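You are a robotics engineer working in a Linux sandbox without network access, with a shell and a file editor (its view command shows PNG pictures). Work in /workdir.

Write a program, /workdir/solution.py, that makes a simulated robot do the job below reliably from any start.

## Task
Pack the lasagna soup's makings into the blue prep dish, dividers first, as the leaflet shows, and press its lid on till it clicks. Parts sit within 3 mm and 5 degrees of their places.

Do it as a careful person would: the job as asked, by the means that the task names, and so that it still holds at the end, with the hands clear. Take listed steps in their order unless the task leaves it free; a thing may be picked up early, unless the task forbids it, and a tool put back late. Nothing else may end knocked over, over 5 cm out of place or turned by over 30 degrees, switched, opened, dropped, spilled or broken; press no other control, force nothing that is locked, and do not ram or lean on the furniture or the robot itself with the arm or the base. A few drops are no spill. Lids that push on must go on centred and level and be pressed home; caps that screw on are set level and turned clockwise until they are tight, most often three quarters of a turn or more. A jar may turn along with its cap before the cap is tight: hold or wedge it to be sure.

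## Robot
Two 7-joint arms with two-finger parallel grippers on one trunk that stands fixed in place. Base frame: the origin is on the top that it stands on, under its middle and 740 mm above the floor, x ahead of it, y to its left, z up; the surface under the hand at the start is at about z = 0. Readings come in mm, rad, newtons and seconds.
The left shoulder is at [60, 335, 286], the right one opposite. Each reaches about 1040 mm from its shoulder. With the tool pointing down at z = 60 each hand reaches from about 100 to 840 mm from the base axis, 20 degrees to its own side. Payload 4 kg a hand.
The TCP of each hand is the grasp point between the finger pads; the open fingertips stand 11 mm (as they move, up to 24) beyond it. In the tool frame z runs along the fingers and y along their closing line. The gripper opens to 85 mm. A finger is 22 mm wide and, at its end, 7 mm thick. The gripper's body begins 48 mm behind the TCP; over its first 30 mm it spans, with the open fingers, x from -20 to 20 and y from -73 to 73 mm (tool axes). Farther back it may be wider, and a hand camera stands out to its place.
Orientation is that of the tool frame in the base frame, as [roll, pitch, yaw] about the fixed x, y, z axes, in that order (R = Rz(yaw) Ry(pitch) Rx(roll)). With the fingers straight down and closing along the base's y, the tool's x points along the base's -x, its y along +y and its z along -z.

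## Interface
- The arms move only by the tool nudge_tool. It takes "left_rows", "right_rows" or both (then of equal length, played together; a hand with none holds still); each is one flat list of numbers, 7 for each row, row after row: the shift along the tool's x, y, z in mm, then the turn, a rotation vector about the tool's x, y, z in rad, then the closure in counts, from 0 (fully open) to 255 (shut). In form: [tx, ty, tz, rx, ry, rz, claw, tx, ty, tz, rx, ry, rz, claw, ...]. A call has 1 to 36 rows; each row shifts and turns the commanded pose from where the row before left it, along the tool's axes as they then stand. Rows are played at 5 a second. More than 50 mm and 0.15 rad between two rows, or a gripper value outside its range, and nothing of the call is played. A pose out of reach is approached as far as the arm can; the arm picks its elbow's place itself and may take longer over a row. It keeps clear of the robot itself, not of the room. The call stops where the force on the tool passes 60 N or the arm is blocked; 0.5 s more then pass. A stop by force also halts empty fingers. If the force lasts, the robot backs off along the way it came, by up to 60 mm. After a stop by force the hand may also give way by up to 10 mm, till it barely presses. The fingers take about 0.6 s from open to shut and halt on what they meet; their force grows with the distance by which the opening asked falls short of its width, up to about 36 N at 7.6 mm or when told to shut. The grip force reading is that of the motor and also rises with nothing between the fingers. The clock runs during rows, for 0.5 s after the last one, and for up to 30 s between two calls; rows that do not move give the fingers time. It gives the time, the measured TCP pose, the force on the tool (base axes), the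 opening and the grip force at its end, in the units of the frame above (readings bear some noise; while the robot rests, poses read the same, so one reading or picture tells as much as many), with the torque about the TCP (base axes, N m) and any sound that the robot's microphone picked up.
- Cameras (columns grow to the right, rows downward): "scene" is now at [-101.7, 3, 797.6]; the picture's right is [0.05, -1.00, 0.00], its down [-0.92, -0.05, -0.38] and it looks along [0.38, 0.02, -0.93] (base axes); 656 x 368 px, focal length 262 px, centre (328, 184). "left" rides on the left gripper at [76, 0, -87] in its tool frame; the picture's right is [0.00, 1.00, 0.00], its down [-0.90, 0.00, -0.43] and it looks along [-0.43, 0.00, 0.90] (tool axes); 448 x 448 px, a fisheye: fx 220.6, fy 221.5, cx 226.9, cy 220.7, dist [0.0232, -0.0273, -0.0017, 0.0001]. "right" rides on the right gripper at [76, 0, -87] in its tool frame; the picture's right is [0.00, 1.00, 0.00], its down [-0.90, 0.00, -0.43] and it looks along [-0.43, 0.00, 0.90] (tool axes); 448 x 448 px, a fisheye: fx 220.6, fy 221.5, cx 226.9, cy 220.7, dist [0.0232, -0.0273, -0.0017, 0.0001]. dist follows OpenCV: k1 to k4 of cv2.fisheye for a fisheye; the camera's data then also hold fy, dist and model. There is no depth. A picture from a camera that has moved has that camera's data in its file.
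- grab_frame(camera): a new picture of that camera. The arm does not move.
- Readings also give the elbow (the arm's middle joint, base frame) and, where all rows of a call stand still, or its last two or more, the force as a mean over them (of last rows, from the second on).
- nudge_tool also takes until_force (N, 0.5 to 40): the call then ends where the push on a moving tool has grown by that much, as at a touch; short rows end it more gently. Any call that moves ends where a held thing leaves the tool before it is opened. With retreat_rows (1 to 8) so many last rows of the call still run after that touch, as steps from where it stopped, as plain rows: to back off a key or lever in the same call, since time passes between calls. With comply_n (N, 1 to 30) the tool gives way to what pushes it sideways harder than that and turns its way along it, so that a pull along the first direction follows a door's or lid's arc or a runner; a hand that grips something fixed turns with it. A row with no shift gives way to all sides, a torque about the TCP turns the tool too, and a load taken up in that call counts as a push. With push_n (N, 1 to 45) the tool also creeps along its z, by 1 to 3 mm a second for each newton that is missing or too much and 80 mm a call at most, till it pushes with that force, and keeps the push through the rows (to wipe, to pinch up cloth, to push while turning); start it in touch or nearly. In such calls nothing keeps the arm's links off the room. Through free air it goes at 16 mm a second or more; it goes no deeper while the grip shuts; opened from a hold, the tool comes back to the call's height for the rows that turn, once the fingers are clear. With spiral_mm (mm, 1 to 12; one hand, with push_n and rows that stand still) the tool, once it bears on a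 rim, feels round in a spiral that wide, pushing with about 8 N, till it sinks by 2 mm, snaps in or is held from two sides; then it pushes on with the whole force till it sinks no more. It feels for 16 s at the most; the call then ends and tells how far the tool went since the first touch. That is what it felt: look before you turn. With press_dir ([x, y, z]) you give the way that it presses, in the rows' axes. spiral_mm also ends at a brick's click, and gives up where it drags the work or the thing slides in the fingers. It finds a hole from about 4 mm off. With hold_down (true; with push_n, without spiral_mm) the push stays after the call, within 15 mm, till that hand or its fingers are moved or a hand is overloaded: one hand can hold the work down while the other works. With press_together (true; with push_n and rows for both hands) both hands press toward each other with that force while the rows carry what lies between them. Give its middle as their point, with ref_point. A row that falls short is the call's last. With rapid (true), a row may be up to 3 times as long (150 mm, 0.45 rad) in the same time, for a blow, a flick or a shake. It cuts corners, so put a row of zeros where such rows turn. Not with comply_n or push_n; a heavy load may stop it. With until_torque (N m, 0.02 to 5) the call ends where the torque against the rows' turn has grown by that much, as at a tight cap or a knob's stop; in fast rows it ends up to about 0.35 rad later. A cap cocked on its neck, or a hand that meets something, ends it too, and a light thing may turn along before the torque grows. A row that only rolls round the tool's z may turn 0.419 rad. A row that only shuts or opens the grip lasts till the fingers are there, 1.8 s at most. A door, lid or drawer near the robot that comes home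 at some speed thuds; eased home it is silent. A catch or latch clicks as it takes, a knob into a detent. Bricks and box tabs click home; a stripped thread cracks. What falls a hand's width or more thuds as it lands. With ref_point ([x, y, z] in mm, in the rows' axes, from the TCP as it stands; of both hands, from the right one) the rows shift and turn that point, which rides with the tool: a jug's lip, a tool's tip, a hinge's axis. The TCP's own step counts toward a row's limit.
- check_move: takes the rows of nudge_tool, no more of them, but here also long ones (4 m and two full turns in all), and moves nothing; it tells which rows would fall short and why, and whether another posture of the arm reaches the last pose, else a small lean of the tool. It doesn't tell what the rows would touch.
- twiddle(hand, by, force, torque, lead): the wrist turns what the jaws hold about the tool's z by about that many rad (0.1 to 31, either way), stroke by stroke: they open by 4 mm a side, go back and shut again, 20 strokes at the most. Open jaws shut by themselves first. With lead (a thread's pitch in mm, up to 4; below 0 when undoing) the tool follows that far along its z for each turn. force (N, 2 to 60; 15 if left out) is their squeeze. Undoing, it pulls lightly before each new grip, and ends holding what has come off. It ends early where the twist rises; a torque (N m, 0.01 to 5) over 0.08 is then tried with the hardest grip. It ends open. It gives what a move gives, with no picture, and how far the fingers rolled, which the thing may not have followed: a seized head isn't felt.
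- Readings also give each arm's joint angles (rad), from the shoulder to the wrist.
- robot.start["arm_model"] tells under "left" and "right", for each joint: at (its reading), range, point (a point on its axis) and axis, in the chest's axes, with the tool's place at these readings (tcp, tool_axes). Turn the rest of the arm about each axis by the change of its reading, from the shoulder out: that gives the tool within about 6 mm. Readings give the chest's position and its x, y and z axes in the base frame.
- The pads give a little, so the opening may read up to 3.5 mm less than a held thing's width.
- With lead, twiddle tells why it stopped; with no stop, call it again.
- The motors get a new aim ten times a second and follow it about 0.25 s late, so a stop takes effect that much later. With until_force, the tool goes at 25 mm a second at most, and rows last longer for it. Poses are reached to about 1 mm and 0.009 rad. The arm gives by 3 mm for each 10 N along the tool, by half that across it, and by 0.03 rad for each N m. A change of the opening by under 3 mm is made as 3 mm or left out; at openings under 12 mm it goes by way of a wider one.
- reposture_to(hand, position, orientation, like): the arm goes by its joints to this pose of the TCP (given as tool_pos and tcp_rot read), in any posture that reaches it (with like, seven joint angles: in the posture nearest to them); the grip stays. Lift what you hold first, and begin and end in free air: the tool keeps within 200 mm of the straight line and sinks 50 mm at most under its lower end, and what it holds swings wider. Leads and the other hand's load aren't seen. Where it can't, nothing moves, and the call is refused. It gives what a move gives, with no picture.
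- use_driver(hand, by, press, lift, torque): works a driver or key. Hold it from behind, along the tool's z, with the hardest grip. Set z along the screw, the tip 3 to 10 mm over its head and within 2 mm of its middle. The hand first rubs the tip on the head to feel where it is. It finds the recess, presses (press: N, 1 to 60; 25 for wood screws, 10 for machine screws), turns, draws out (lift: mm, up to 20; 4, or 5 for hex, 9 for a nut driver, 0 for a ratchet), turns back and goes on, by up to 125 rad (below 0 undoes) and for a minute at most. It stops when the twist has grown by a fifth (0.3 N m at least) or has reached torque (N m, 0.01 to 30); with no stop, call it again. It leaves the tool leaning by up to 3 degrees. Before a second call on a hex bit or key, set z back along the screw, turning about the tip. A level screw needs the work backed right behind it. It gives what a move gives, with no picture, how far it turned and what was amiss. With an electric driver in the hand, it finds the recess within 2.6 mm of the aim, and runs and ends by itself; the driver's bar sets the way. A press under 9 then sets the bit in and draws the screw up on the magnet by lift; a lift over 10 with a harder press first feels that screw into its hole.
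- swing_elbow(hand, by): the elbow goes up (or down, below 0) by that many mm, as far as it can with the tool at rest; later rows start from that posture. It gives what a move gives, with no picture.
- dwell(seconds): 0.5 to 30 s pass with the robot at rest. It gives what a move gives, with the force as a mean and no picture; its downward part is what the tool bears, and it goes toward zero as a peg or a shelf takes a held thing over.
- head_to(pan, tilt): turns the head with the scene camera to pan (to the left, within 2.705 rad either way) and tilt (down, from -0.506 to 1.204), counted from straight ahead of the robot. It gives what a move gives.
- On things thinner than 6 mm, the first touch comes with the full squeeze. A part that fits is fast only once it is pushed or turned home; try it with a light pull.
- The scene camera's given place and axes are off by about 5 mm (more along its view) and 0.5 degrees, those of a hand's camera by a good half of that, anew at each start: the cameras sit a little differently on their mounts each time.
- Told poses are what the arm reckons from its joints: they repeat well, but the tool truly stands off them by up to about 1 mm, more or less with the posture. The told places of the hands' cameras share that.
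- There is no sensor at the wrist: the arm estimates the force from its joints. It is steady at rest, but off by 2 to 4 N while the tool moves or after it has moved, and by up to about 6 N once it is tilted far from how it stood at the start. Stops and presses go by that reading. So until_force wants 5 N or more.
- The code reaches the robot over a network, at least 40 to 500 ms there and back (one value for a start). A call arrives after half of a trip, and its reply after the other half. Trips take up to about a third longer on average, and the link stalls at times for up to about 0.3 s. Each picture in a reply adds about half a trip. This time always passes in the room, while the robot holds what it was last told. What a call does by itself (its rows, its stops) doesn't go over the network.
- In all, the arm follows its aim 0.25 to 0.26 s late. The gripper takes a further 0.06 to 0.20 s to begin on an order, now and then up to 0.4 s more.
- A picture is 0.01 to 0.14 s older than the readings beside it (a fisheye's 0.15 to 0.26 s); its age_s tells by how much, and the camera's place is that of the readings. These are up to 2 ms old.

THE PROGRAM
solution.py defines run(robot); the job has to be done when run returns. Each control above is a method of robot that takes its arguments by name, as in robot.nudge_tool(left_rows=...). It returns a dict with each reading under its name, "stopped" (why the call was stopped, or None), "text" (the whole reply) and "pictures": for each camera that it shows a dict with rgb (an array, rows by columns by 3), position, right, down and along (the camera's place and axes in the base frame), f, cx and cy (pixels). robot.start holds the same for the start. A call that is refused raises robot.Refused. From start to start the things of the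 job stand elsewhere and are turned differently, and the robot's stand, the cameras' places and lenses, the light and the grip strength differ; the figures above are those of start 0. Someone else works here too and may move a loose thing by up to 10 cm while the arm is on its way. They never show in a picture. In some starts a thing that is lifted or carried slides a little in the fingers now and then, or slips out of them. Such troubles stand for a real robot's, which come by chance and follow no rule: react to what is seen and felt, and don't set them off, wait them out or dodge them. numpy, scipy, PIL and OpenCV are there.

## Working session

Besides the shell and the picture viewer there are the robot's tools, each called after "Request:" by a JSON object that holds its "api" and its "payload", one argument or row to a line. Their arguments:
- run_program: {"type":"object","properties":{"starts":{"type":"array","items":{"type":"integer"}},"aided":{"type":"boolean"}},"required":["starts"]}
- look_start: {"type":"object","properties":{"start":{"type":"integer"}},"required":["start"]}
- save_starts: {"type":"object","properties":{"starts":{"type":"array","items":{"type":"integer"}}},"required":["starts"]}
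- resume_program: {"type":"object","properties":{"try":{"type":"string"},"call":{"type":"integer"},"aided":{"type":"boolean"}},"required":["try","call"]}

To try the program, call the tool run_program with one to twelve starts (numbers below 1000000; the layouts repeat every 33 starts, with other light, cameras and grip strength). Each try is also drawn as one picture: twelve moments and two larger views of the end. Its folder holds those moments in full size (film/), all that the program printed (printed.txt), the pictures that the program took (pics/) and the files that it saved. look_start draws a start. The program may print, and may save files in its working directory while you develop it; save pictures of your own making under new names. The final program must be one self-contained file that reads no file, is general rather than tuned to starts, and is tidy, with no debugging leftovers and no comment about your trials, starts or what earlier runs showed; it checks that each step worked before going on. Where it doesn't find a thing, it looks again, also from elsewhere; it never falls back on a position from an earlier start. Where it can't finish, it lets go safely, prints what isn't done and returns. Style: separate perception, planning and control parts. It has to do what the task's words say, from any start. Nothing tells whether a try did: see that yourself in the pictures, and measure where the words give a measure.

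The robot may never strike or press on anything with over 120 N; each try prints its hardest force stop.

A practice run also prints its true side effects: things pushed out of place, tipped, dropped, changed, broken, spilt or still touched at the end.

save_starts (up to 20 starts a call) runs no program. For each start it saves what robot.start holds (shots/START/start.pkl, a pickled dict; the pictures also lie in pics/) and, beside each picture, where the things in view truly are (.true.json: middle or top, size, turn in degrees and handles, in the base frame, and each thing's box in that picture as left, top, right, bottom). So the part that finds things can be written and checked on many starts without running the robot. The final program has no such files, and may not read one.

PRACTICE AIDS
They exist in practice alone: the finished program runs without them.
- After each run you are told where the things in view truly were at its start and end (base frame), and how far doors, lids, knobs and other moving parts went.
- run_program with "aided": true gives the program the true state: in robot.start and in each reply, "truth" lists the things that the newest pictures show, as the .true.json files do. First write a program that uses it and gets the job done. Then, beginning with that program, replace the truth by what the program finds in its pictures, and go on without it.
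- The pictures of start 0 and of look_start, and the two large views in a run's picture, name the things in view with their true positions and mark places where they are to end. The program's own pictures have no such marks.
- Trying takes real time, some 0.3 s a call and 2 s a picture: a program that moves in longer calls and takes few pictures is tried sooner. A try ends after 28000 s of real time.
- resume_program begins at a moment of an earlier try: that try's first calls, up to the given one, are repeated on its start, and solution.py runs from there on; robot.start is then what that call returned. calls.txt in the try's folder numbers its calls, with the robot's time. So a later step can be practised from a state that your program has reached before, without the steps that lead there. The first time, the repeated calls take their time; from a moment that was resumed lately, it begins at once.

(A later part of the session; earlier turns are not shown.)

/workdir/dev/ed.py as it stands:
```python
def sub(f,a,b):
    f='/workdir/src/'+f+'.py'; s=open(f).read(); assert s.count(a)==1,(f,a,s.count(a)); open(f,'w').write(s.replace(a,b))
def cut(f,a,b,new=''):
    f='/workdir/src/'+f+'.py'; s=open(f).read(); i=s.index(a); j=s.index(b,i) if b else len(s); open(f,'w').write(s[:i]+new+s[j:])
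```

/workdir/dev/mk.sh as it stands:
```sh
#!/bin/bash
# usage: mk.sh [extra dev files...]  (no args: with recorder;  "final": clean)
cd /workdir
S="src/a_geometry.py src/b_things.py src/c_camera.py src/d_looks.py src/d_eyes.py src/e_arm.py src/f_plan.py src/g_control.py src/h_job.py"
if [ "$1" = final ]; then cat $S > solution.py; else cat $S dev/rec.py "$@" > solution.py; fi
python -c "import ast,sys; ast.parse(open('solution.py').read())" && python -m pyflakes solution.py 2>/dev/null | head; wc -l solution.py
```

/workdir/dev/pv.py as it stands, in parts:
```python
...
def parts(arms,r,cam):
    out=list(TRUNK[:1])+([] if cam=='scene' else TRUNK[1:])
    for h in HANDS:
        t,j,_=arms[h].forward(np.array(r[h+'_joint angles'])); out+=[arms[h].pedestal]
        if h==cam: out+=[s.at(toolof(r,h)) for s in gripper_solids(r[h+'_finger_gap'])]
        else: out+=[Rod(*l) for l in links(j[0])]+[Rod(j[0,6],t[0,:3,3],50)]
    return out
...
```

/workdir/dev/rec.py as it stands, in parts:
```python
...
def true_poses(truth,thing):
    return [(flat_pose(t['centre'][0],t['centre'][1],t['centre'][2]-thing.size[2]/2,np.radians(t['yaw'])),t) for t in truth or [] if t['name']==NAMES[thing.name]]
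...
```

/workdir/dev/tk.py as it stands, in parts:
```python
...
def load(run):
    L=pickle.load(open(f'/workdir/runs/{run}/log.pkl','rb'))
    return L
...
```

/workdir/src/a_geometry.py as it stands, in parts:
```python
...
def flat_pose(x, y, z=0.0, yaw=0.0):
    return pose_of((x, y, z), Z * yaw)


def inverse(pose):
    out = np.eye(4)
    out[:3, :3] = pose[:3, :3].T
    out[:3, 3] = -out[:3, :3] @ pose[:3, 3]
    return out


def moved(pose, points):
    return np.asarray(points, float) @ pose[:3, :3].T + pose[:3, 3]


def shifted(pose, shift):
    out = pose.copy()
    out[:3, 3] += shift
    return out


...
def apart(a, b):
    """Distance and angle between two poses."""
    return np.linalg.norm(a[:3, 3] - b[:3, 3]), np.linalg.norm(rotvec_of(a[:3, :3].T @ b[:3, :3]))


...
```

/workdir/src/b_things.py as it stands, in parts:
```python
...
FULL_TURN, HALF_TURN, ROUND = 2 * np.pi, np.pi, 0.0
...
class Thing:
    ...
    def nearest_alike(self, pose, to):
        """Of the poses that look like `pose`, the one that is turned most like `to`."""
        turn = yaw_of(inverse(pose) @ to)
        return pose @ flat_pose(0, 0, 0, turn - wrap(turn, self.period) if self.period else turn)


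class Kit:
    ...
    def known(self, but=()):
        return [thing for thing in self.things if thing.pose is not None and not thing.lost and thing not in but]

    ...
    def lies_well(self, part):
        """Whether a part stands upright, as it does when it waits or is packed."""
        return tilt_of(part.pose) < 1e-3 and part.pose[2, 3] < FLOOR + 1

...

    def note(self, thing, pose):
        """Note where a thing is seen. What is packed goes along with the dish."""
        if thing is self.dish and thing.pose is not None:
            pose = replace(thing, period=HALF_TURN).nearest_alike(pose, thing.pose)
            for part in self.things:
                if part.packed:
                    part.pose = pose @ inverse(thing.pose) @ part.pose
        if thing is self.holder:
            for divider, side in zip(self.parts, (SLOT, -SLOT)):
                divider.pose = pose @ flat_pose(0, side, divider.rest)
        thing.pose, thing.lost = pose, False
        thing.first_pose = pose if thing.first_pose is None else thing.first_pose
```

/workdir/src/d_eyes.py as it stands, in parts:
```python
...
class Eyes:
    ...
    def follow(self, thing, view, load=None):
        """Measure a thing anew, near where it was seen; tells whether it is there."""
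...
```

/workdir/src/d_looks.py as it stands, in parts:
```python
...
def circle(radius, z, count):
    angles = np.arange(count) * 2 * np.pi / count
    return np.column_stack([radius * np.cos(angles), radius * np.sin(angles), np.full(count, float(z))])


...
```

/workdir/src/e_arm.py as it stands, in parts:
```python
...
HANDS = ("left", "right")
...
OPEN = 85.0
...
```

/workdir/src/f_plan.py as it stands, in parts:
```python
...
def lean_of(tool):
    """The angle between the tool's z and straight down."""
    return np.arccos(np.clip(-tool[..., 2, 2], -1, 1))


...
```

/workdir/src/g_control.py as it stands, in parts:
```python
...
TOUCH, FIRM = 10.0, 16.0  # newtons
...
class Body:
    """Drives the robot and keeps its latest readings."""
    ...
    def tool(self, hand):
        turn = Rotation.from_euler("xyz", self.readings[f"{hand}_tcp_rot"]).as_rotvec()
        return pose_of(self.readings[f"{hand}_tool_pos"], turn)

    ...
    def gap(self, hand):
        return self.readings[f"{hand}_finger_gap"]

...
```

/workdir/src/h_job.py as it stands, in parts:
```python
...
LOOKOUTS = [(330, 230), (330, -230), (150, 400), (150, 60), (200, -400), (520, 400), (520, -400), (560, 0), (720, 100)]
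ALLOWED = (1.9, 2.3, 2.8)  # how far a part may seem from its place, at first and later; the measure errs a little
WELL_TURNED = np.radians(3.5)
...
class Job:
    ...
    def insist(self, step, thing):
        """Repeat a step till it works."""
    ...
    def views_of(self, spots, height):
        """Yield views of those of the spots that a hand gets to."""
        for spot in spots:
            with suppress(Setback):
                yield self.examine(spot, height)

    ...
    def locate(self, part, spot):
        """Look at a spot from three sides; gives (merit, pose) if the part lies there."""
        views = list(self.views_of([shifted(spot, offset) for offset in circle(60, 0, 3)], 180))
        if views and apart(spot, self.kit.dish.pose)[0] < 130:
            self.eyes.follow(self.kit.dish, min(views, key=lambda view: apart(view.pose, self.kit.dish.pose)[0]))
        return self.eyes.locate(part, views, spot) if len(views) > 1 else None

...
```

```bash
cd /workdir; python - <<'E'
import pickle
R=pickle.load(open('runs/053_start424/rec.pkl','rb'))
for i,p in enumerate(R['pics'][:6]): print(i,p['camera'],p['call'],{k:(None if v[0] is None else v[0][:2,3].round().tolist()) for k,v in p['kit'].items()})
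for i,e in enumerate(R['events'][:7]): print(i,e['kind'],e['name'],e['pic'])
E
cat > dev/res.py <<'E'

# ---------------- resume shim: go on from a drop of the long divider
ORIG=pickle.load(open('/workdir/runs/053_start424/rec.pkl','rb'))
class Started:
    def __init__(s,robot): s._r=robot; s.now=robot.start; s.start=ORIG['start']; s.Refused=robot.Refused
    def __getattr__(s,n): return getattr(s._r,n)
_run2=run
def run(robot):
    S=Started(robot)
    def do(J):
        J.body.readings=S.now; J.body.aim={h:J.body.tool(h) for h in HANDS}; J.body.opening={h:min(J.body.gap(h),OPEN) for h in HANDS}
        kit=J.kit
        st=ORIG['pics'][2]['kit']
        for t in kit.things:
            if st[t.name][0] is not None: t.pose=t.first_pose=st[t.name][0]
        kit.dish.sided=True
        long=kit.parts[0]
        J.eyes.follow(long,J.eyes.view_of_rec(2)) if hasattr(J.eyes,'view_of_rec') else None
        long.pose=flat_pose(*J.body.tool('left')[:2,3]); long.lost=True; long.attempts=1
        J.insist(J.pack,long)
    Job.do=do
    _run2(S)
_feel=Body.feel
def feel(self,hand,target,force=TOUCH):
    n=len(REC.calls); r=_feel(self,hand,target,force)
    if len(REC.calls)-n>1: print('   feel',r,'calls',n+1,len(REC.calls),'short by',(target-self.tool(hand))[:3,3].round(1),'lean',round(float(lean_of(target)),2))
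    return r
Body.feel=feel
_find2=Job.find
def _f2(self,t):
    _find2(self,t)
    print('     errs',*[f"{n.shape}{(n.pose-true_poses(REC.truth,n)[0][0])[:2,3].round()}" for n in self.kit.known([t]) if true_poses(REC.truth,n) and n.shape in('holder','short','spinach')],'true holder',[p[:2,3] for p,_ in true_poses(REC.truth,self.kit.holder)])
Job.find=_f2
E
dev/mk.sh dev/res.py
```

```text
0 scene 5 {'leaflet': None, 'prep dish': None, 'divider holder': None, 'long divider': None, 'short divider': None, 'first sausage': None, 'second sausage': None, 'noodle bundle': None, 'onion tub': None, 'spinach tub': None, 'lid': None}
1 right 9 {'leaflet': [712.0, 45.0], 'prep dish': [200.0, 140.0], 'divider holder': [188.0, -184.0], 'long divider': [209.0, -195.0], 'short divider': [167.0, -173.0], 'first sausage': [368.0, 400.0], 'second sausage': [416.0, 388.0], 'noodle bundle': [228.0, 444.0], 'onion tub': [400.0, 232.0], 'spinach tub': [260.0, -48.0], 'lid': [488.0, -336.0]}
2 left 17 {'leaflet': [712.0, 45.0], 'prep dish': [214.0, 141.0], 'divider holder': [188.0, -184.0], 'long divider': [209.0, -195.0], 'short divider': [167.0, -173.0], 'first sausage': [368.0, 400.0], 'second sausage': [416.0, 388.0], 'noodle bundle': [228.0, 444.0], 'onion tub': [400.0, 232.0], 'spinach tub': [260.0, -48.0], 'lid': [488.0, -336.0]}
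3 left 20 {'leaflet': [712.0, 45.0], 'prep dish': [214.0, 141.0], 'divider holder': [188.0, -184.0], 'long divider': [224.0, -199.0], 'short divider': [167.0, -173.0], 'first sausage': [368.0, 400.0], 'second sausage': [416.0, 388.0], 'noodle bundle': [228.0, 444.0], 'onion tub': [400.0, 232.0], 'spinach tub': [260.0, -48.0], 'lid': [488.0, -336.0]}
4 left 25 {'leaflet': [712.0, 45.0], 'prep dish': [214.0, 141.0], 'divider holder': [188.0, -184.0], 'long divider': [224.0, -199.0], 'short divider': [167.0, -173.0], 'first sausage': [368.0, 400.0], 'second sausage': [416.0, 388.0], 'noodle bundle': [228.0, 444.0], 'onion tub': [400.0, 232.0], 'spinach tub': [260.0, -48.0], 'lid': [488.0, -336.0]}
5 left 29 {'leaflet': [712.0, 45.0], 'prep dish': [215.0, 143.0], 'divider holder': [188.0, -184.0], 'long divider': [224.0, -199.0], 'short divider': [167.0, -173.0], 'first sausage': [368.0, 400.0], 'second sausage': [416.0, 388.0], 'noodle bundle': [228.0, 444.0], 'onion tub': [400.0, 232.0], 'spinach tub': [260.0, -48.0], 'lid': [488.0, -336.0]}
0 search None 0
1 follow prep dish 1
2 orient prep dish 1
3 follow long divider 2
4 orient long divider 2
5 measure long divider 3
6 measure_grip long divider 4
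2381 solution.py
```

Request:
{"api": "resume_program", "payload": {
  "try": "052_start424",
  "call": 25,
  "aided": true
}}

```text
start 424: the program ran to its end; ended at 351 s after 159 calls; force stops 0; side effects: none; picture: runs/055_start424/film.png
truly, at the start (base frame, mm): prep dish middle [215.0, 143.0, 29.0], turned 23.0 degrees; long divider middle [224.0, -199.0, 30.0], turned -121.0 degrees; short divider middle [183.0, -174.0, 30.0], turned -121.0 degrees; browned sausage middle [383.0, 407.0, 19.0], turned -103.0 degrees; browned sausage middle [432.0, 393.0, 19.0], turned -108.0 degrees; lasagna noodle bundle middle [226.0, 444.0, 13.0], turned 82.0 degrees; onion tub middle [416.0, 236.0, 21.0], turned -12.0 degrees; spinach tub middle [278.0, -51.0, 21.0], turned 86.0 degrees; dish lid middle [491.0, -337.0, 17.0], turned -127.0 degrees; leaflet middle [711.0, 45.0, 133.0], turned -89.0 degrees; oblong plate middle [408.0, 400.0, 6.0], turned -106.0 degrees; divider holder middle [204.0, -187.0, 10.0], turned -121.0 degrees
truly, at the end (base frame, mm): prep dish middle [215.0, 143.0, 29.0], turned 23.0 degrees; long divider middle [216.0, 143.0, 30.0], turned 23.0 degrees; short divider middle [179.0, -177.0, 30.0], turned -124.0 degrees; browned sausage middle [383.0, 407.0, 19.0], turned -103.0 degrees; browned sausage middle [432.0, 393.0, 19.0], turned -108.0 degrees; lasagna noodle bundle middle [226.0, 444.0, 13.0], turned 82.0 degrees; onion tub middle [416.0, 236.0, 21.0], turned -12.0 degrees; spinach tub middle [283.0, -50.0, 21.0], turned 85.0 degrees; dish lid middle [491.0, -337.0, 17.0], turned -127.0 degrees; oblong plate middle [408.0, 400.0, 6.0], turned -106.0 degrees; divider holder middle [201.0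, -189.0, 10.0], turned -124.0 degrees
  > found long divider at [ 261. -107.    2.] tilt 90 (true [-1.  0.  0.] tilt 90) pic 3
     errs holder[-16.   3.] short[-15.   3.] spinach[-23.   2.] true holder [array([ 204., -187.])]
  > rescue long divider at [ 261. -107.    2.] tilt 90 (true [-1.  0.  0.] tilt 90) call 13
   feel False calls 17 18 short by [  0.2   0.5 -13.8] lean 0.0
  > drag long divider by [-16.   0.] yaw 0 wall 0 call 19
long divider: there was no room for the fingers
  > found long divider at [ 271. -121.    2.] tilt 90 (true [-0. -0.  0.] tilt 90) pic 7
     errs holder[-16.   3.] short[-15.   3.] spinach[-23.   2.] true holder [array([ 204., -187.])]
  > rescue long divider at [ 271. -121.    2.] tilt 90 (true [-0. -0.  0.] tilt 90) call 42
   feel False calls 46 47 short by [  0.3   0.4 -15.3] lean 0.0
  > drag long divider by [3.1 7.4] yaw 0 wall 0 call 48
long divider: there was no room for the fingers
  > found long divider at [ 264. -124.    2.] tilt 90 (true [0. 0. 0.] tilt 90) pic 11
     errs holder[-16.   3.] short[-15.   3.] spinach[-23.   2.] true holder [array([ 204., -187.])]
  > rescue long divider at [ 264. -124.    2.] tilt 90 (true [0. 0. 0.] tilt 90) call 70
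   feel False calls 74 75 short by [  0.7   1.2 -13.9] lean 0.0
  > drag long divider by [ 0. 12.] yaw 0 wall 0 call 76
long divider: there was no room for the fingers
  > found long divider at [ 256. -133.    2.] tilt 90 (true [0. 1. 0.] tilt 90) pic 15
     errs holder[-11.   6.] short[-11.   5.] spinach[-23.   2.] true holder [array([ 199., -190.])]
  > rescue long divider at [ 256. -133.    2.] tilt 90 (true [0. 1. 0.] tilt 90) call 98
   feel False calls 102 103 short by [  0.9   0.1 -13.4] lean 0.0
  > drag long divider by [  6.1 -14.8] yaw 0 wall 0 call 104
long divider: there was no room for the fingers
  > found long divider at [ 263. -115.    2.] tilt 90 (true [0. 1. 0.] tilt 90) pic 19
     errs holder[-13.   5.] short[-12.   4.] spinach[-23.   2.] true holder [array([ 201., -189.])]
  > rescue long divider at [ 263. -115.    2.] tilt 90 (true [0. 1. 0.] tilt 90) call 126
  > hand_over 1.6 call 132
All is packed and the lid is on.
TRUE long(0.9,-0.4,0|0,0) shor(-280.5,188.2,0|-57,0) saus(295.8,123.4,-1|54,0) saus(295.8,155.4,-1|54,0) nood(165.7,310.8,-6|59,0) onio(130.3,86.6,-6|0,0) spin(-174.7,-60.4,-6|0,0) lid(66.5,-549.7,-50|30,0)
cpu 28 pics 23
```

```bash
cd /workdir/dev; python - <<'E'
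from ed import *
sub('b_things','''    def note(self, thing, pose):
        """Note where a thing is seen. What is packed goes along with the dish."""
        if thing is self.dish and thing.pose is not None:
            pose = replace(thing, period=HALF_TURN).nearest_alike(pose, thing.pose)
            for part in self.things:
                if part.packed:
                    part.pose = pose @ inverse(thing.pose) @ part.pose
        if thing is self.holder:
''','''    def in_holder(self, thing):
        return thing.is_divider and {thing, self.holder} <= set(self.known()) and self.lies_well(thing) \\
            and apart(thing.pose, self.holder.pose)[0] < self.holder.size[0] / 2

    def companions(self, thing):
        """What goes along when a thing is moved."""
        if self.in_holder(thing):
            return [self.holder, *filter(self.in_holder, self.parts)]
        return [part for part in self.things if part.packed and thing is self.dish]

    def note(self, thing, pose):
        """Note where a thing is seen."""
        if thing.pose is not None:
            alike = replace(thing, period=HALF_TURN).nearest_alike(pose, thing.pose)
            pose, shift = alike if thing is self.dish else pose, alike @ inverse(thing.pose)
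            for companion in self.companions(thing):
                companion.pose = shift @ companion.pose
        if thing is self.holder:
''')
sub('h_job','''        """Look at a spot from three sides; gives (merit, pose) if the part lies there."""
        views = list(self.views_of([shifted(spot, offset) for offset in circle(60, 0, 3)], 180))
        if views and apart(spot, self.kit.dish.pose)[0] < 130:
            self.eyes.follow(self.kit.dish, min(views, key=lambda view: apart(view.pose, self.kit.dish.pose)[0]))
''','''        """Look at a spot and what stands around it from three sides; gives (merit, pose) if the part lies there."""
        views = list(self.views_of([shifted(spot, offset) for offset in circle(60, 0, 3)], 180))
        for near in self.kit.known([self.kit.leaflet, self.kit.holder]):
            if apart(spot, near.pose)[0] < NEARBY and not near.packed and near.shape != part.shape:
                for view in sorted(views, key=lambda view: apart(view.pose, near.pose)[0]):
                    if self.eyes.follow(near, view):
                        break
''')
sub('h_job','''ALLOWED = (1.9''','''NEARBY = 200.0  # things this near to a part may be in the way of the hand that takes it
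ALLOWED = (1.9''')
E
cd ..; dev/mk.sh dev/res.py; awk 'length>120' src/*.py
```

```text
2395 solution.py
```

Request:
{"api": "resume_program", "payload": {
  "try": "052_start424",
  "call": 25,
  "aided": true
}}

```text
start 424: the program ran to its end; ended at 140 s after 49 calls; force stops 0; side effects: none; picture: runs/056_start424/film.png
truly, at the start (base frame, mm): prep dish middle [215.0, 143.0, 29.0], turned 23.0 degrees; long divider middle [224.0, -199.0, 30.0], turned -121.0 degrees; short divider middle [183.0, -174.0, 30.0], turned -121.0 degrees; browned sausage middle [383.0, 407.0, 19.0], turned -103.0 degrees; browned sausage middle [432.0, 393.0, 19.0], turned -108.0 degrees; lasagna noodle bundle middle [226.0, 444.0, 13.0], turned 82.0 degrees; onion tub middle [416.0, 236.0, 21.0], turned -12.0 degrees; spinach tub middle [278.0, -51.0, 21.0], turned 86.0 degrees; dish lid middle [491.0, -337.0, 17.0], turned -127.0 degrees; leaflet middle [711.0, 45.0, 133.0], turned -89.0 degrees; oblong plate middle [408.0, 400.0, 6.0], turned -106.0 degrees; divider holder middle [204.0, -187.0, 10.0], turned -121.0 degrees
truly, at the end (base frame, mm): prep dish middle [214.0, 142.0, 29.0], turned 23.0 degrees; long divider middle [213.0, 142.0, 30.0], turned 23.0 degrees; short divider middle [182.0, -176.0, 30.0], turned -120.0 degrees; browned sausage middle [383.0, 407.0, 19.0], turned -103.0 degrees; browned sausage middle [432.0, 393.0, 19.0], turned -108.0 degrees; lasagna noodle bundle middle [226.0, 444.0, 13.0], turned 82.0 degrees; onion tub middle [416.0, 236.0, 21.0], turned -12.0 degrees; spinach tub middle [283.0, -50.0, 21.0], turned 85.0 degrees; dish lid middle [491.0, -337.0, 17.0], turned -127.0 degrees; divider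 holder middle [204.0, -187.0, 10.0], turned -121.0 degrees; oblong plate middle [408.0, 400.0, 6.0], turned -106.0 degrees
  > found long divider at [ 261. -107.    2.] tilt 90 (true [-1.  0.  0.] tilt 90) pic 3
     errs holder[-1. -2.] short[ 0. -1.] spinach[-0. -1.] true holder [array([ 204., -187.])]
  > rescue long divider at [ 261. -107.    2.] tilt 90 (true [-1.  0.  0.] tilt 90) call 13
  > hand_over 1.6 call 19
All is packed and the lid is on.
TRUE long(-0.9,0.4,0|0,0) shor(-280.2,183.7,0|-53,0) saus(297.1,123.9,-1|54,0) saus(297.1,155.9,-1|54,0) nood(167.0,311.3,-6|59,0) onio(130.9,87.9,-6|0,0) spin(-173.4,-60.9,-6|0,0) lid(67.8,-549.2,-50|30,0)
cpu 8 pics 7
```

```bash
cd /workdir; cat dev/drop.py; dev/mk.sh dev/drop.py
```

```text
# ---- practice only: let go of things on their way
DROP=dict(long=.7,short=.7,sausage=.6,noodles=.7,onion=.6,spinach=.6,lid=.6)
_swing=Body.swing; _carry=Job.carry; _fetch=Job.fetch
ARMED=[None]; DONE=set(); RNG=[]
def fetch(self,part):
    _fetch(self,part)
    if not RNG: RNG.append(np.random.default_rng(int(REC.start['pictures']['scene']['rgb'].sum())))
    if part.name not in DONE:
        DONE.add(part.name)
        if RNG[0].random()<DROP[part.shape]: ARMED[0]=part
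Job.fetch=fetch
def swing(self,hand,posture):
    J=REC.job
    if ARMED[0] is not None and J.load and J.load.hand==hand:
        part,ARMED[0]=ARMED[0],None; f=min(RNG[0].uniform(.55,1.03),1); q=self.posture(hand)
        _swing(self,hand,q+f*(posture-q)); o=self.opening[hand]
        self.grip(hand,min(self.gap(hand)+25,85)); self.settle(); self.grip(hand,o); self.settle()
        D=true_poses(REC.truth,J.kit.dish); c=moved(inverse(J.kit.dish.pose),self.tool(hand)[:3,3])
        print('  DROP',part.name,'at dish',c.round(),'call',len(REC.calls))
        raise Setback('induced')
    return _swing(self,hand,posture)
Body.swing=swing
2385 solution.py
```

Request:
{"api": "run_program", "payload": {
  "starts": [440,443,446,449,452,457],
  "aided": true
}}

```text
start 440: the program ran to its end; ended at 695 s after 400 calls; force stops 0; side effects: none; picture: runs/057_start440/film.png
truly, at the start (base frame, mm): prep dish middle [189.0, -36.0, 29.0], turned 77.0 degrees; long divider middle [202.0, -307.0, 30.0], turned -100.0 degrees; short divider middle [155.0, -298.0, 30.0], turned -100.0 degrees; browned sausage middle [365.0, 374.0, 19.0], turned -111.0 degrees; browned sausage middle [410.0, 354.0, 19.0], turned -116.0 degrees; lasagna noodle bundle middle [147.0, 143.0, 13.0], turned -176.0 degrees; onion tub middle [240.0, 297.0, 21.0], turned 104.0 degrees; spinach tub middle [291.0, 195.0, 21.0], turned 164.0 degrees; dish lid middle [368.0, -348.0, 17.0], turned 98.0 degrees; leaflet middle [627.0, -49.0, 133.0], turned -92.0 degrees; oblong plate middle [388.0, 364.0, 6.0], turned -114.0 degrees; divider holder middle [179.0, -302.0, 10.0], turned -100.0 degrees
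truly, at the end (base frame, mm): prep dish middle [189.0, -36.0, 29.0], turned 78.0 degrees; long divider middle [189.0, -37.0, 30.0], turned 78.0 degrees; short divider middle [195.0, -7.0, 30.0], turned 168.0 degrees; browned sausage middle [158.0, -69.0, 20.0], turned 78.0 degrees; browned sausage middle [127.0, -62.0, 20.0], turned 78.0 degrees; lasagna noodle bundle middle [218.0, -82.0, 19.0], turned -102.0 degrees; onion tub middle [166.0, 38.0, 27.0], turned 167.0 degrees; spinach tub middle [241.0, 23.0, 27.0], turned 179.0 degrees; dish lid middle [189.0, -36.0, 67.0], turned -103.0 degrees; divider holder middle [179.0, -302.0, 10.0], turned -100.0 degrees
  DROP long divider at dish [-28. -12. 137.] call 23
long divider: induced
  > found long divider at [171. -46.  35.] tilt 94 (true [1. 0. 1.] tilt 94) in dish [-13.  14.  35.] pic 7
  > rescue long divider at [171. -46.  35.] tilt 94 (true [1. 0. 1.] tilt 94) in dish [-13.  14.  35.] call 38
  > hand_over 1.6 call 44
  DROP second sausage at dish [ 146. -120.  137.] call 141
second sausage: induced
  > found second sausage at [355. 113.  14.] tilt 0 (true [ 2. -0.  0.] tilt 144) pic 26
  DROP noodle bundle at dish [ -3. -35. 136.] call 197
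noodle bundle: induced
  > found noodle bundle at [215. -67.  45.] tilt 26 (true [-0. -0. -2.] tilt 26) in dish [-23. -33.  45.] pic 37
  > rescue noodle bundle at [215. -67.  45.] tilt 26 (true [-0. -0. -2.] tilt 26) in dish [-23. -33.  45.] call 212
   heard thud call 283
  DROP spinach tub at dish [138. -46. 137.] call 286
spinach tub: induced
  > found spinach tub at [262.  89.  21.] tilt 0 (true [ 2. -1.  0.] tilt 0) pic 53
  DROP lid at dish [ -67. -134.  135.] call 343
lid: induced
  > found lid at [ 304. -132.   54.] tilt 16 (true [1. 0. 1.] tilt 16) pic 65
  > rescue lid at [ 304. -132.   54.] tilt 16 (true [1. 0. 1.] tilt 16) call 358
All is packed and the lid is on.
TRUE long(-1.0,-0.2,0|0,0) shor(0.2,0.4,0|0,0) saus(-0.3,1.2,0|0,0) saus(-0.7,1.5,-6|0,144) nood(-1.0,0.1,0|0,0) onio(-0.2,-0.4,0|0,0) spin(-0.1,-0.8,0|0,0) lid(-0.0,0.0,0|-1,0)
cpu 63 pics 71

start 443: the program ran to its end; ended at 663 s after 370 calls; force stops 0; side effects: none; picture: runs/057_start443/film.png
truly, at the start (base frame, mm): prep dish middle [410.0, 165.0, 29.0], turned -87.0 degrees; long divider middle [291.0, -213.0, 30.0], turned -102.0 degrees; short divider middle [244.0, -203.0, 30.0], turned -102.0 degrees; browned sausage middle [448.0, 480.0, 19.0], turned -117.0 degrees; browned sausage middle [491.0, 455.0, 19.0], turned -122.0 degrees; lasagna noodle bundle middle [201.0, 402.0, 13.0], turned -2.0 degrees; onion tub middle [234.0, 19.0, 21.0], turned 128.0 degrees; spinach tub middle [190.0, 264.0, 21.0], turned 180.0 degrees; dish lid middle [574.0, -287.0, 17.0], turned 117.0 degrees; leaflet middle [632.0, 81.0, 133.0], turned -89.0 degrees; oblong plate middle [469.0, 467.0, 6.0], turned -120.0 degrees; divider holder middle [268.0, -208.0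, 10.0], turned -102.0 degrees
truly, at the end (base frame, mm): prep dish middle [409.0, 165.0, 29.0], turned -87.0 degrees; long divider middle [409.0, 165.0, 30.0], turned -87.0 degrees; short divider middle [411.0, 135.0, 30.0], turned -177.0 degrees; browned sausage middle [462.0, 204.0, 20.0], turned -88.0 degrees; browned sausage middle [429.0, 204.0, 20.0], turned -88.0 degrees; lasagna noodle bundle middle [369.0, 201.0, 19.0], turned -87.0 degrees; onion tub middle [450.0, 99.0, 27.0], turned 167.0 degrees; spinach tub middle [374.0, 95.0, 27.0], turned 107.0 degrees; dish lid middle [409.0, 165.0, 67.0], turned 93.0 degrees; leaflet middle [632.0, 81.0, 133.0], turned -89.0 degrees; oblong plate middle [469.0, 467.0, 6.0], turned -120.0 degrees; divider holder middle [268.0, -208.0, 10.0], turned -102.0 degrees
  DROP long divider at dish [ 70.   7. 137.] call 26
long divider: induced
   eyes locate long divider -> None pic 7
   eyes locate long divider -> None pic 10
  > found long divider at [420. 111.  63.] tilt 21 (true [0. 2. 1.] tilt 21) in dish [53.  8. 63.] pic 14
  > rescue long divider at [420. 111.  63.] tilt 21 (true [0. 2. 1.] tilt 21) in dish [53.  8. 63.] call 64
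  > hand_over 0.3 call 70
  DROP short divider at dish [ 30.  30. 134.] call 104
short divider: induced
  > found short divider at [412. 132.  62.] tilt 15 (true [0. 2. 0.] tilt 14) in dish [31.  1. 62.] pic 23
  > rescue short divider at [412. 132.  62.] tilt 15 (true [0. 2. 0.] tilt 14) in dish [31.  1. 62.] call 119
  > hand_over 0.3 call 125
  DROP second sausage at dish [-84.  52. 134.] call 179
second sausage: induced
  > found second sausage at [442. 230.  40.] tilt 32 (true [0. 1. 1.] tilt 31) in dish [-65.  36.  40.] pic 37
  > rescue second sausage at [442. 230.  40.] tilt 32 (true [0. 1. 1.] tilt 31) in dish [-65.  36.  40.] call 194
  > drag noodle bundle by [6.  0.7] yaw -0 wall 0 call 251
  DROP onion tub at dish [ 76.  27. 135.] call 276
onion tub: induced
  > found onion tub at [449.  87.  27.] tilt 0 (true [2. 2. 0.] tilt 0) in dish [78. 37. 27.] pic 54
  > drag onion tub by [8.8 0.7] yaw -45 wall -0 call 294
All is packed and the lid is on.
TRUE long(0.0,0.0,0|0,0) shor(0.4,-0.1,0|0,1) saus(1.8,1.0,0|-1,0) saus(0.1,0.0,0|-1,0) nood(-0.0,-0.1,0|0,0) onio(0.4,-0.3,0|0,0) spin(-0.4,-0.5,0|0,0) lid(0.0,0.0,0|0,0)
cpu 69 pics 69

start 446: the program ran to its end; ended at 564 s after 331 calls; force stops 0; side effects: none; picture: runs/057_start446/film.png
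truly, at the start (base frame, mm): prep dish middle [359.0, 192.0, 29.0], turned -176.0 degrees; long divider middle [302.0, -218.0, 30.0], turned -113.0 degrees; short divider middle [257.0, -200.0, 30.0], turned -113.0 degrees; browned sausage middle [466.0, 425.0, 19.0], turned -85.0 degrees; browned sausage middle [516.0, 426.0, 19.0], turned -90.0 degrees; lasagna noodle bundle middle [302.0, 375.0, 13.0], turned -144.0 degrees; onion tub middle [299.0, 0.0, 21.0], turned -166.0 degrees; spinach tub middle [162.0, 296.0, 21.0], turned -77.0 degrees; dish lid middle [613.0, -193.0, 17.0], turned 169.0 degrees; oblong plate middle [491.0, 425.0, 6.0], turned -88.0 degrees; leaflet middle [693.0, 153.0, 133.0], turned -93.0 degrees; divider holder middle [279.0, -209.0, 10.0], turned -113.0 degrees
truly, at the end (base frame, mm): prep dish middle [358.0, 192.0, 29.0], turned -176.0 degrees; long divider middle [358.0, 191.0, 30.0], turned -176.0 degrees; short divider middle [328.0, 189.0, 30.0], turned -86.0 degrees; browned sausage middle [397.0, 172.0, 20.0], turned -176.0 degrees; browned sausage middle [399.0, 140.0, 20.0], turned -176.0 degrees; lasagna noodle bundle middle [394.0, 232.0, 19.0], turned -176.0 degrees; onion tub middle [292.0, 149.0, 27.0], turned -148.0 degrees; spinach tub middle [288.0, 226.0, 27.0], turned -31.0 degrees; dish lid middle [358.0, 192.0, 67.0], turned -176.0 degrees; oblong plate middle [491.0, 425.0, 6.0], turned -88.0 degrees; leaflet middle [693.0, 153.0, 133.0], turned -93.0 degrees; divider holder middle [279.0, -209.0, 10.0], turned -113.0 degrees
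  DROP short divider at dish [ 30.  31. 135.] call 54
short divider: induced
  > found short divider at [327. 191.  69.] tilt 6 (true [-1.  0. -1.] tilt 6) in dish [32. -1. 69.] pic 12
  > rescue short divider at [327. 191.  69.] tilt 6 (true [-1.  0. -1.] tilt 6) in dish [32. -1. 69.] call 69
  > hand_over 0.0 call 75
  DROP noodle bundle at dish [-51. -67. 136.] call 152
noodle bundle: induced
  > found noodle bundle at [389. 250.  34.] tilt 78 (true [-0. -6. -3.] tilt 90) in dish [-34. -56.  34.] pic 31
  > rescue noodle bundle at [389. 250.  34.] tilt 78 (true [-0. -6. -3.] tilt 90) in dish [-34. -56.  34.] call 167
  > found noodle bundle at [492.  21.  13.] tilt 0 (true [-2. -0.  0.] tilt 180) pic 35
   eyes measure noodle bundle -> None pic 37
  > rescue noodle bundle at [403.  13.  13.] tilt 0 (true [ 0. -0.  0.] tilt 180) call 207
  > drag spinach tub by [2.1 1.2] yaw 45 wall 0 call 290
All is packed and the lid is on.
TRUE long(0.1,1.0,0|0,0) shor(0.9,-0.1,0|-0,0) saus(0.7,0.7,0|0,0) saus(0.5,0.7,0|0,0) nood(-0.7,0.6,0|0,180) onio(0.4,0.8,0|0,0) spin(-0.9,-0.2,0|0,0) lid(0.0,-0.0,0|0,0)
cpu 46 pics 61

start 449: the program ran to its end; ended at 757 s after 392 calls; force stops 0; side effects: none; picture: runs/057_start449/film.png
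truly, at the start (base frame, mm): prep dish middle [452.0, -131.0, 29.0], turned 98.0 degrees; long divider middle [287.0, -319.0, 30.0], turned -90.0 degrees; short divider middle [239.0, -319.0, 30.0], turned -90.0 degrees; browned sausage middle [437.0, 229.0, 19.0], turned -97.0 degrees; browned sausage middle [486.0, 220.0, 19.0], turned -102.0 degrees; lasagna noodle bundle middle [225.0, 190.0, 13.0], turned -56.0 degrees; onion tub middle [446.0, 55.0, 21.0], turned 38.0 degrees; spinach tub middle [272.0, -161.0, 21.0], turned -54.0 degrees; dish lid middle [545.0, -490.0, 17.0], turned 14.0 degrees; leaflet middle [688.0, -11.0, 133.0], turned -86.0 degrees; oblong plate middle [461.0, 225.0, 6.0], turned -100.0 degrees; divider holder middle [263.0, -319.0, 10.0], turned -90.0 degrees
truly, at the end (base frame, mm): prep dish middle [452.0, -135.0, 29.0], turned 98.0 degrees; long divider middle [452.0, -136.0, 30.0], turned 98.0 degrees; short divider middle [448.0, -106.0, 30.0], turned -171.0 degrees; browned sausage middle [404.0, -181.0, 20.0], turned -82.0 degrees; browned sausage middle [436.0, -176.0, 20.0], turned -81.0 degrees; lasagna noodle bundle middle [496.0, -169.0, 19.0], turned -82.0 degrees; onion tub middle [405.0, -72.0, 27.0], turned 1.0 degrees; spinach tub middle [480.0, -63.0, 27.0], turned -49.0 degrees; dish lid middle [452.0, -135.0, 67.0], turned 98.0 degrees; leaflet middle [688.0, -11.0, 133.0], turned -86.0 degrees; divider holder middle [263.0, -319.0, 10.0], turned -90.0 degrees; oblong plate middle [461.0, 225.0, 6.0], turned -100.0 degrees
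  DROP long divider at dish [-69.  55. 136.] call 26
long divider: induced
   eyes follow spinach tub -> False pic 7
  > found long divider at [ 437. -188.   44.] tilt 96 (true [ 1.  1. -2.] tilt 94) in dish [-53.  21.  44.] pic 7
  > rescue long divider at [ 437. -188.   44.] tilt 96 (true [ 1.  1. -2.] tilt 94) in dish [-53.  21.  44.] call 41
  > hand_over 1.6 call 47
  > square long divider call 70
  DROP short divider at dish [-19.  75. 135.] call 113
short divider: induced
  > found short divider at [ 427. -152.   58.] tilt 92 (true [ 0. -1.  0.] tilt 91) in dish [-13.  27.  58.] pic 19
  > rescue short divider at [ 427. -152.   58.] tilt 92 (true [ 0. -1.  0.] tilt 91) in dish [-13.  27.  58.] call 128
  > hand_over 1.6 call 134
  DROP spinach tub at dish [ 48.   1. 135.] call 274
spinach tub: induced
  > found spinach tub at [444. -88.  76.] tilt 1 (true [ 1. -0. -1.] tilt 0) in dish [48. -0. 76.] pic 48
  > rescue spinach tub at [444. -88.  76.] tilt 1 (true [ 1. -0. -1.] tilt 0) in dish [48. -0. 76.] call 289
   heard thud call 343
  DROP lid at dish [-236.  -46.  172.] call 346
lid: induced
  > found lid at [ 533. -362.   16.] tilt 0 (true [-0.  0.  0.] tilt 0) pic 60
All is packed and the lid is on.
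TRUE long(-1.0,0.1,0|0,0) shor(-0.1,0.7,0|1,0) saus(-0.9,-0.1,0|0,0) saus(-0.4,-0.4,0|1,0) nood(-1.8,-0.8,0|0,0) onio(0.8,0.5,0|0,0) spin(-0.2,0.6,0|0,0) lid(0.0,0.0,0|0,0)
cpu 59 pics 66

start 452: the program ran to its end; ended at 898 s after 535 calls; force stops 0; side effects: none; picture: runs/057_start452/film.png
truly, at the start (base frame, mm): prep dish middle [429.0, 1.0, 29.0], turned 85.0 degrees; long divider middle [181.0, -183.0, 30.0], turned -73.0 degrees; short divider middle [135.0, -197.0, 30.0], turned -73.0 degrees; browned sausage middle [384.0, 250.0, 19.0], turned -76.0 degrees; browned sausage middle [433.0, 260.0, 19.0], turned -81.0 degrees; lasagna noodle bundle middle [204.0, 475.0, 13.0], turned 94.0 degrees; onion tub middle [257.0, 8.0, 21.0], turned -159.0 degrees; spinach tub middle [163.0, 233.0, 21.0], turned 130.0 degrees; dish lid middle [431.0, -320.0, 17.0], turned -177.0 degrees; oblong plate middle [408.0, 255.0, 6.0], turned -79.0 degrees; leaflet middle [671.0, 41.0, 133.0], turned -94.0 degrees; divider holder middle [158.0, -190.0, 10.0], turned -73.0 degrees
truly, at the end (base frame, mm): prep dish middle [431.0, 2.0, 29.0], turned 86.0 degrees; long divider middle [431.0, 2.0, 30.0], turned 86.0 degrees; short divider middle [433.0, 32.0, 30.0], turned -4.0 degrees; browned sausage middle [374.0, -32.0, 20.0], turned -94.0 degrees; browned sausage middle [409.0, -34.0, 20.0], turned -94.0 degrees; lasagna noodle bundle middle [467.0, -39.0, 19.0], turned 86.0 degrees; onion tub middle [398.0, 73.0, 27.0], turned 153.0 degrees; spinach tub middle [473.0, 67.0, 27.0], turned 57.0 degrees; dish lid middle [431.0, 2.0, 67.0], turned -94.0 degrees; leaflet middle [671.0, 41.0, 133.0], turned -94.0 degrees; oblong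 plate middle [408.0, 255.0, 6.0], turned -79.0 degrees; divider holder middle [158.0, -190.0, 10.0], turned -73.0 degrees
ng divider at dish [-84.  64. 136.] call 24
long divider: induced
   eyes follow onion tub -> False pic 7
  > found long divider at [401. -65.  45.] tilt 77 (true [0. 1. 0.] tilt 79) in dish [-67.  22.  45.] pic 7
  > rescue long divider at [401. -65.  45.] tilt 77 (true [0. 1. 0.] tilt 79) in dish [-67.  22.  45.] call 39
  > hand_over 1.6 call 45
  DROP short divider at dish [-38.  76. 135.] call 90
short divider: induced
  > found short divider at [400. -23.  57.] tilt 92 (true [-0.  0.  1.] tilt 91) in dish [-25.  25.  57.] pic 16
  > rescue short divider at [400. -23.  57.] tilt 92 (true [-0.  0.  1.] tilt 91) in dish [-25.  25.  57.] call 105
  > hand_over 1.6 call 111
  DROP first sausage at dish [ 64.  36. 138.] call 153
first sausage: induced
  > found first sausage at [399.  59.  67.] tilt 1 (true [0. 1. 1.] tilt 1) in dish [57. 34. 67.] pic 25
  > rescue first sausage at [399.  59.  67.] tilt 1 (true [0. 1. 1.] tilt 1) in dish [57. 34. 67.] call 168
  DROP second sausage at dish [-18.  16. 136.] call 217
second sausage: induced
  > found second sausage at [410. -26.  20.] tilt 0 (true [1. 1. 0.] tilt 0) in dish [-27.  18.  20.] pic 36
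  > drag second sausage by [10.9 -5.4] yaw -0 wall -0 call 239
  > drag second sausage by [-2.8  0.9] yaw -0 wall -0 call 253
  DROP noodle bundle at dish [ 71. -44. 140.] call 279
noodle bundle: induced
  > found noodle bundle at [479.  79.  56.] tilt 45 (true [-0. -0.  0.] tilt 46) in dish [ 83. -43.  56.] pic 46
  > rescue noodle bundle at [479.  79.  56.] tilt 45 (true [-0. -0.  0.] tilt 46) in dish [ 83. -43.  56.] call 294
   eyes measure spinach tub -> None pic 59
   eyes follow spinach tub -> False pic 60
  > found spinach tub at [131. 159.  21.] tilt 0 (true [ 0. -0.  0.] tilt 0) pic 64
  DROP spinach tub at dish [ 88.  -2. 135.] call 399
spinach tub: induced
  > found spinach tub at [441.  85.  76.] tilt 5 (true [-0.  0.  1.] tilt 5) in dish [83. -4. 76.] pic 70
  > rescue spinach tub at [441.  85.  76.] tilt 5 (true [-0.  0.  1.] tilt 5) in dish [83. -4. 76.] call 414
  DROP lid at dish [-178.  -25.  187.] call 467
lid: induced
  > found lid at [ 440. -178.   52.] tilt 16 (true [-0. -0.  0.] tilt 16) pic 82
  > rescue lid at [ 440. -178.   52.] tilt 16 (true [-0. -0.  0.] tilt 16) call 482
All is packed and the lid is on.
TRUE long(0.0,-0.0,0|0,0) shor(0.1,-0.1,0|0,0) saus(0.1,0.5,0|0,0) saus(0.6,-2.6,0|0,0) nood(-0.4,-0.8,0|0,0) onio(0.5,0.3,0|0,0) spin(0.3,0.6,0|0,0) lid(0.0,-0.0,0|0,0)
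cpu 90 pics 91

start 457: the program ran to its end; ended at 838 s after 501 calls; force stops 0; side effects: none; picture: runs/057_start457/film.png
truly, at the start (base frame, mm): prep dish middle [215.0, 143.0, 29.0], turned 23.0 degrees; long divider middle [224.0, -199.0, 30.0], turned -121.0 degrees; short divider middle [183.0, -174.0, 30.0], turned -121.0 degrees; browned sausage middle [383.0, 407.0, 19.0], turned -103.0 degrees; browned sausage middle [432.0, 393.0, 19.0], turned -108.0 degrees; lasagna noodle bundle middle [226.0, 444.0, 13.0], turned 82.0 degrees; onion tub middle [416.0, 236.0, 21.0], turned -12.0 degrees; spinach tub middle [278.0, -51.0, 21.0], turned 86.0 degrees; dish lid middle [491.0, -337.0, 17.0], turned -127.0 degrees; oblong plate middle [408.0, 400.0, 6.0], turned -106.0 degrees; divider holder middle [204.0, -187.0, 10.0], turned -121.0 degrees; leaflet middle [711.0, 45.0, 133.0], turned -89.0 degrees
truly, at the end (base frame, mm): prep dish middle [214.0, 142.0, 29.0], turned 23.0 degrees; long divider middle [214.0, 142.0, 30.0], turned 23.0 degrees; short divider middle [242.0, 153.0, 30.0], turned -67.0 degrees; browned sausage middle [158.0, 178.0, 20.0], turned -157.0 degrees; browned sausage middle [171.0, 148.0, 20.0], turned -157.0 degrees; lasagna noodle bundle middle [195.0, 92.0, 19.0], turned 23.0 degrees; onion tub middle [262.0, 204.0, 27.0], turned -5.0 degrees; spinach tub middle [292.0, 134.0, 27.0], turned 154.0 degrees; dish lid middle [214.0, 142.0, 67.0], turned 23.0 degrees; oblong plate middle [408.0, 400.0, 6.0], turned -106.0 degrees; divider holder middle [204.0, -187.0, 10.0], turned -121.0 degrees
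  DROP long divider at dish [  0.  -6. 136.] call 26
long divider: induced
  > found long divider at [216. 137.  59.] tilt 11 (true [0. 0. 0.] tilt 12) in dish [-1. -5. 59.] pic 7
  > rescue long divider at [216. 137.  59.] tilt 11 (true [0. 0. 0.] tilt 12) in dish [-1. -5. 59.] call 41
  > hand_over 0.3 call 50
  DROP short divider at dish [ -10. -152.  141.] call 85
short divider: induced
  > found short divider at [294.  29.  52.] tilt 92 (true [0. 1. 1.] tilt 92) pic 16
  > rescue short divider at [294.  29.  52.] tilt 92 (true [0. 1. 1.] tilt 92) call 100
  > hand_over 1.6 call 106
   refused reposture_to it found no way there; nothing moved
  > rescue first sausage at [380. 404.  19.] tilt 0 (true [3. 3. 0.] tilt 0) call 134
  DROP first sausage at dish [ 28.  30. 136.] call 169
first sausage: induced
  > found first sausage at [209. 174.  53.] tilt 53 (true [ 1.  2. -1.] tilt 52) in dish [10. 33. 53.] pic 26
  > rescue first sausage at [209. 174.  53.] tilt 53 (true [ 1.  2. -1.] tilt 52) in dish [10. 33. 53.] call 184
  > rescue second sausage at [432. 392.  19.] tilt 0 (true [0. 1. 0.] tilt 0) call 221
  DROP second sausage at dish [ 23.   6. 136.] call 256
second sausage: induced
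  > found second sausage at [193. 172.  42.] tilt 35 (true [ 1.  1. -0.] tilt 134) in dish [-6. 37. 42.] pic 38
  > rescue second sausage at [193. 172.  42.] tilt 35 (true [ 1.  1. -0.] tilt 134) in dish [-6. 37. 42.] call 271
  DROP noodle bundle at dish [ 30.  80. 140.] call 323
noodle bundle: induced
  > found noodle bundle at [181. 277.  16.] tilt 6 pic 49
  > rescue noodle bundle at [181. 277.  16.] tilt 6 call 338
   heard thud call 441
  DROP lid at dish [ 117. -213.  134.] call 444
lid: induced
  > found lid at [404. -11.  16.] tilt 0 (true [0. 2. 0.] tilt 0) pic 72
   eyes measure lid -> None pic 75
All is packed and the lid is on.
TRUE long(0.0,-0.0,0|0,0) shor(-0.8,-0.1,0|0,0) saus(0.5,1.0,0|0,0) saus(0.8,0.3,-6|0,144) nood(1.0,-0.6,0|0,180) onio(0.1,0.5,0|0,0) spin(0.6,-0.4,0|0,0) lid(0.0,-0.0,0|0,0)
cpu 76 pics 81
```

```bash
cd /workdir; dev/mk.sh final; awk 'length>120' solution.py; grep -c "REC\|pickle" solution.py; cp solution.py /tmp/final_058.py
```

```text
2288 solution.py
0
```

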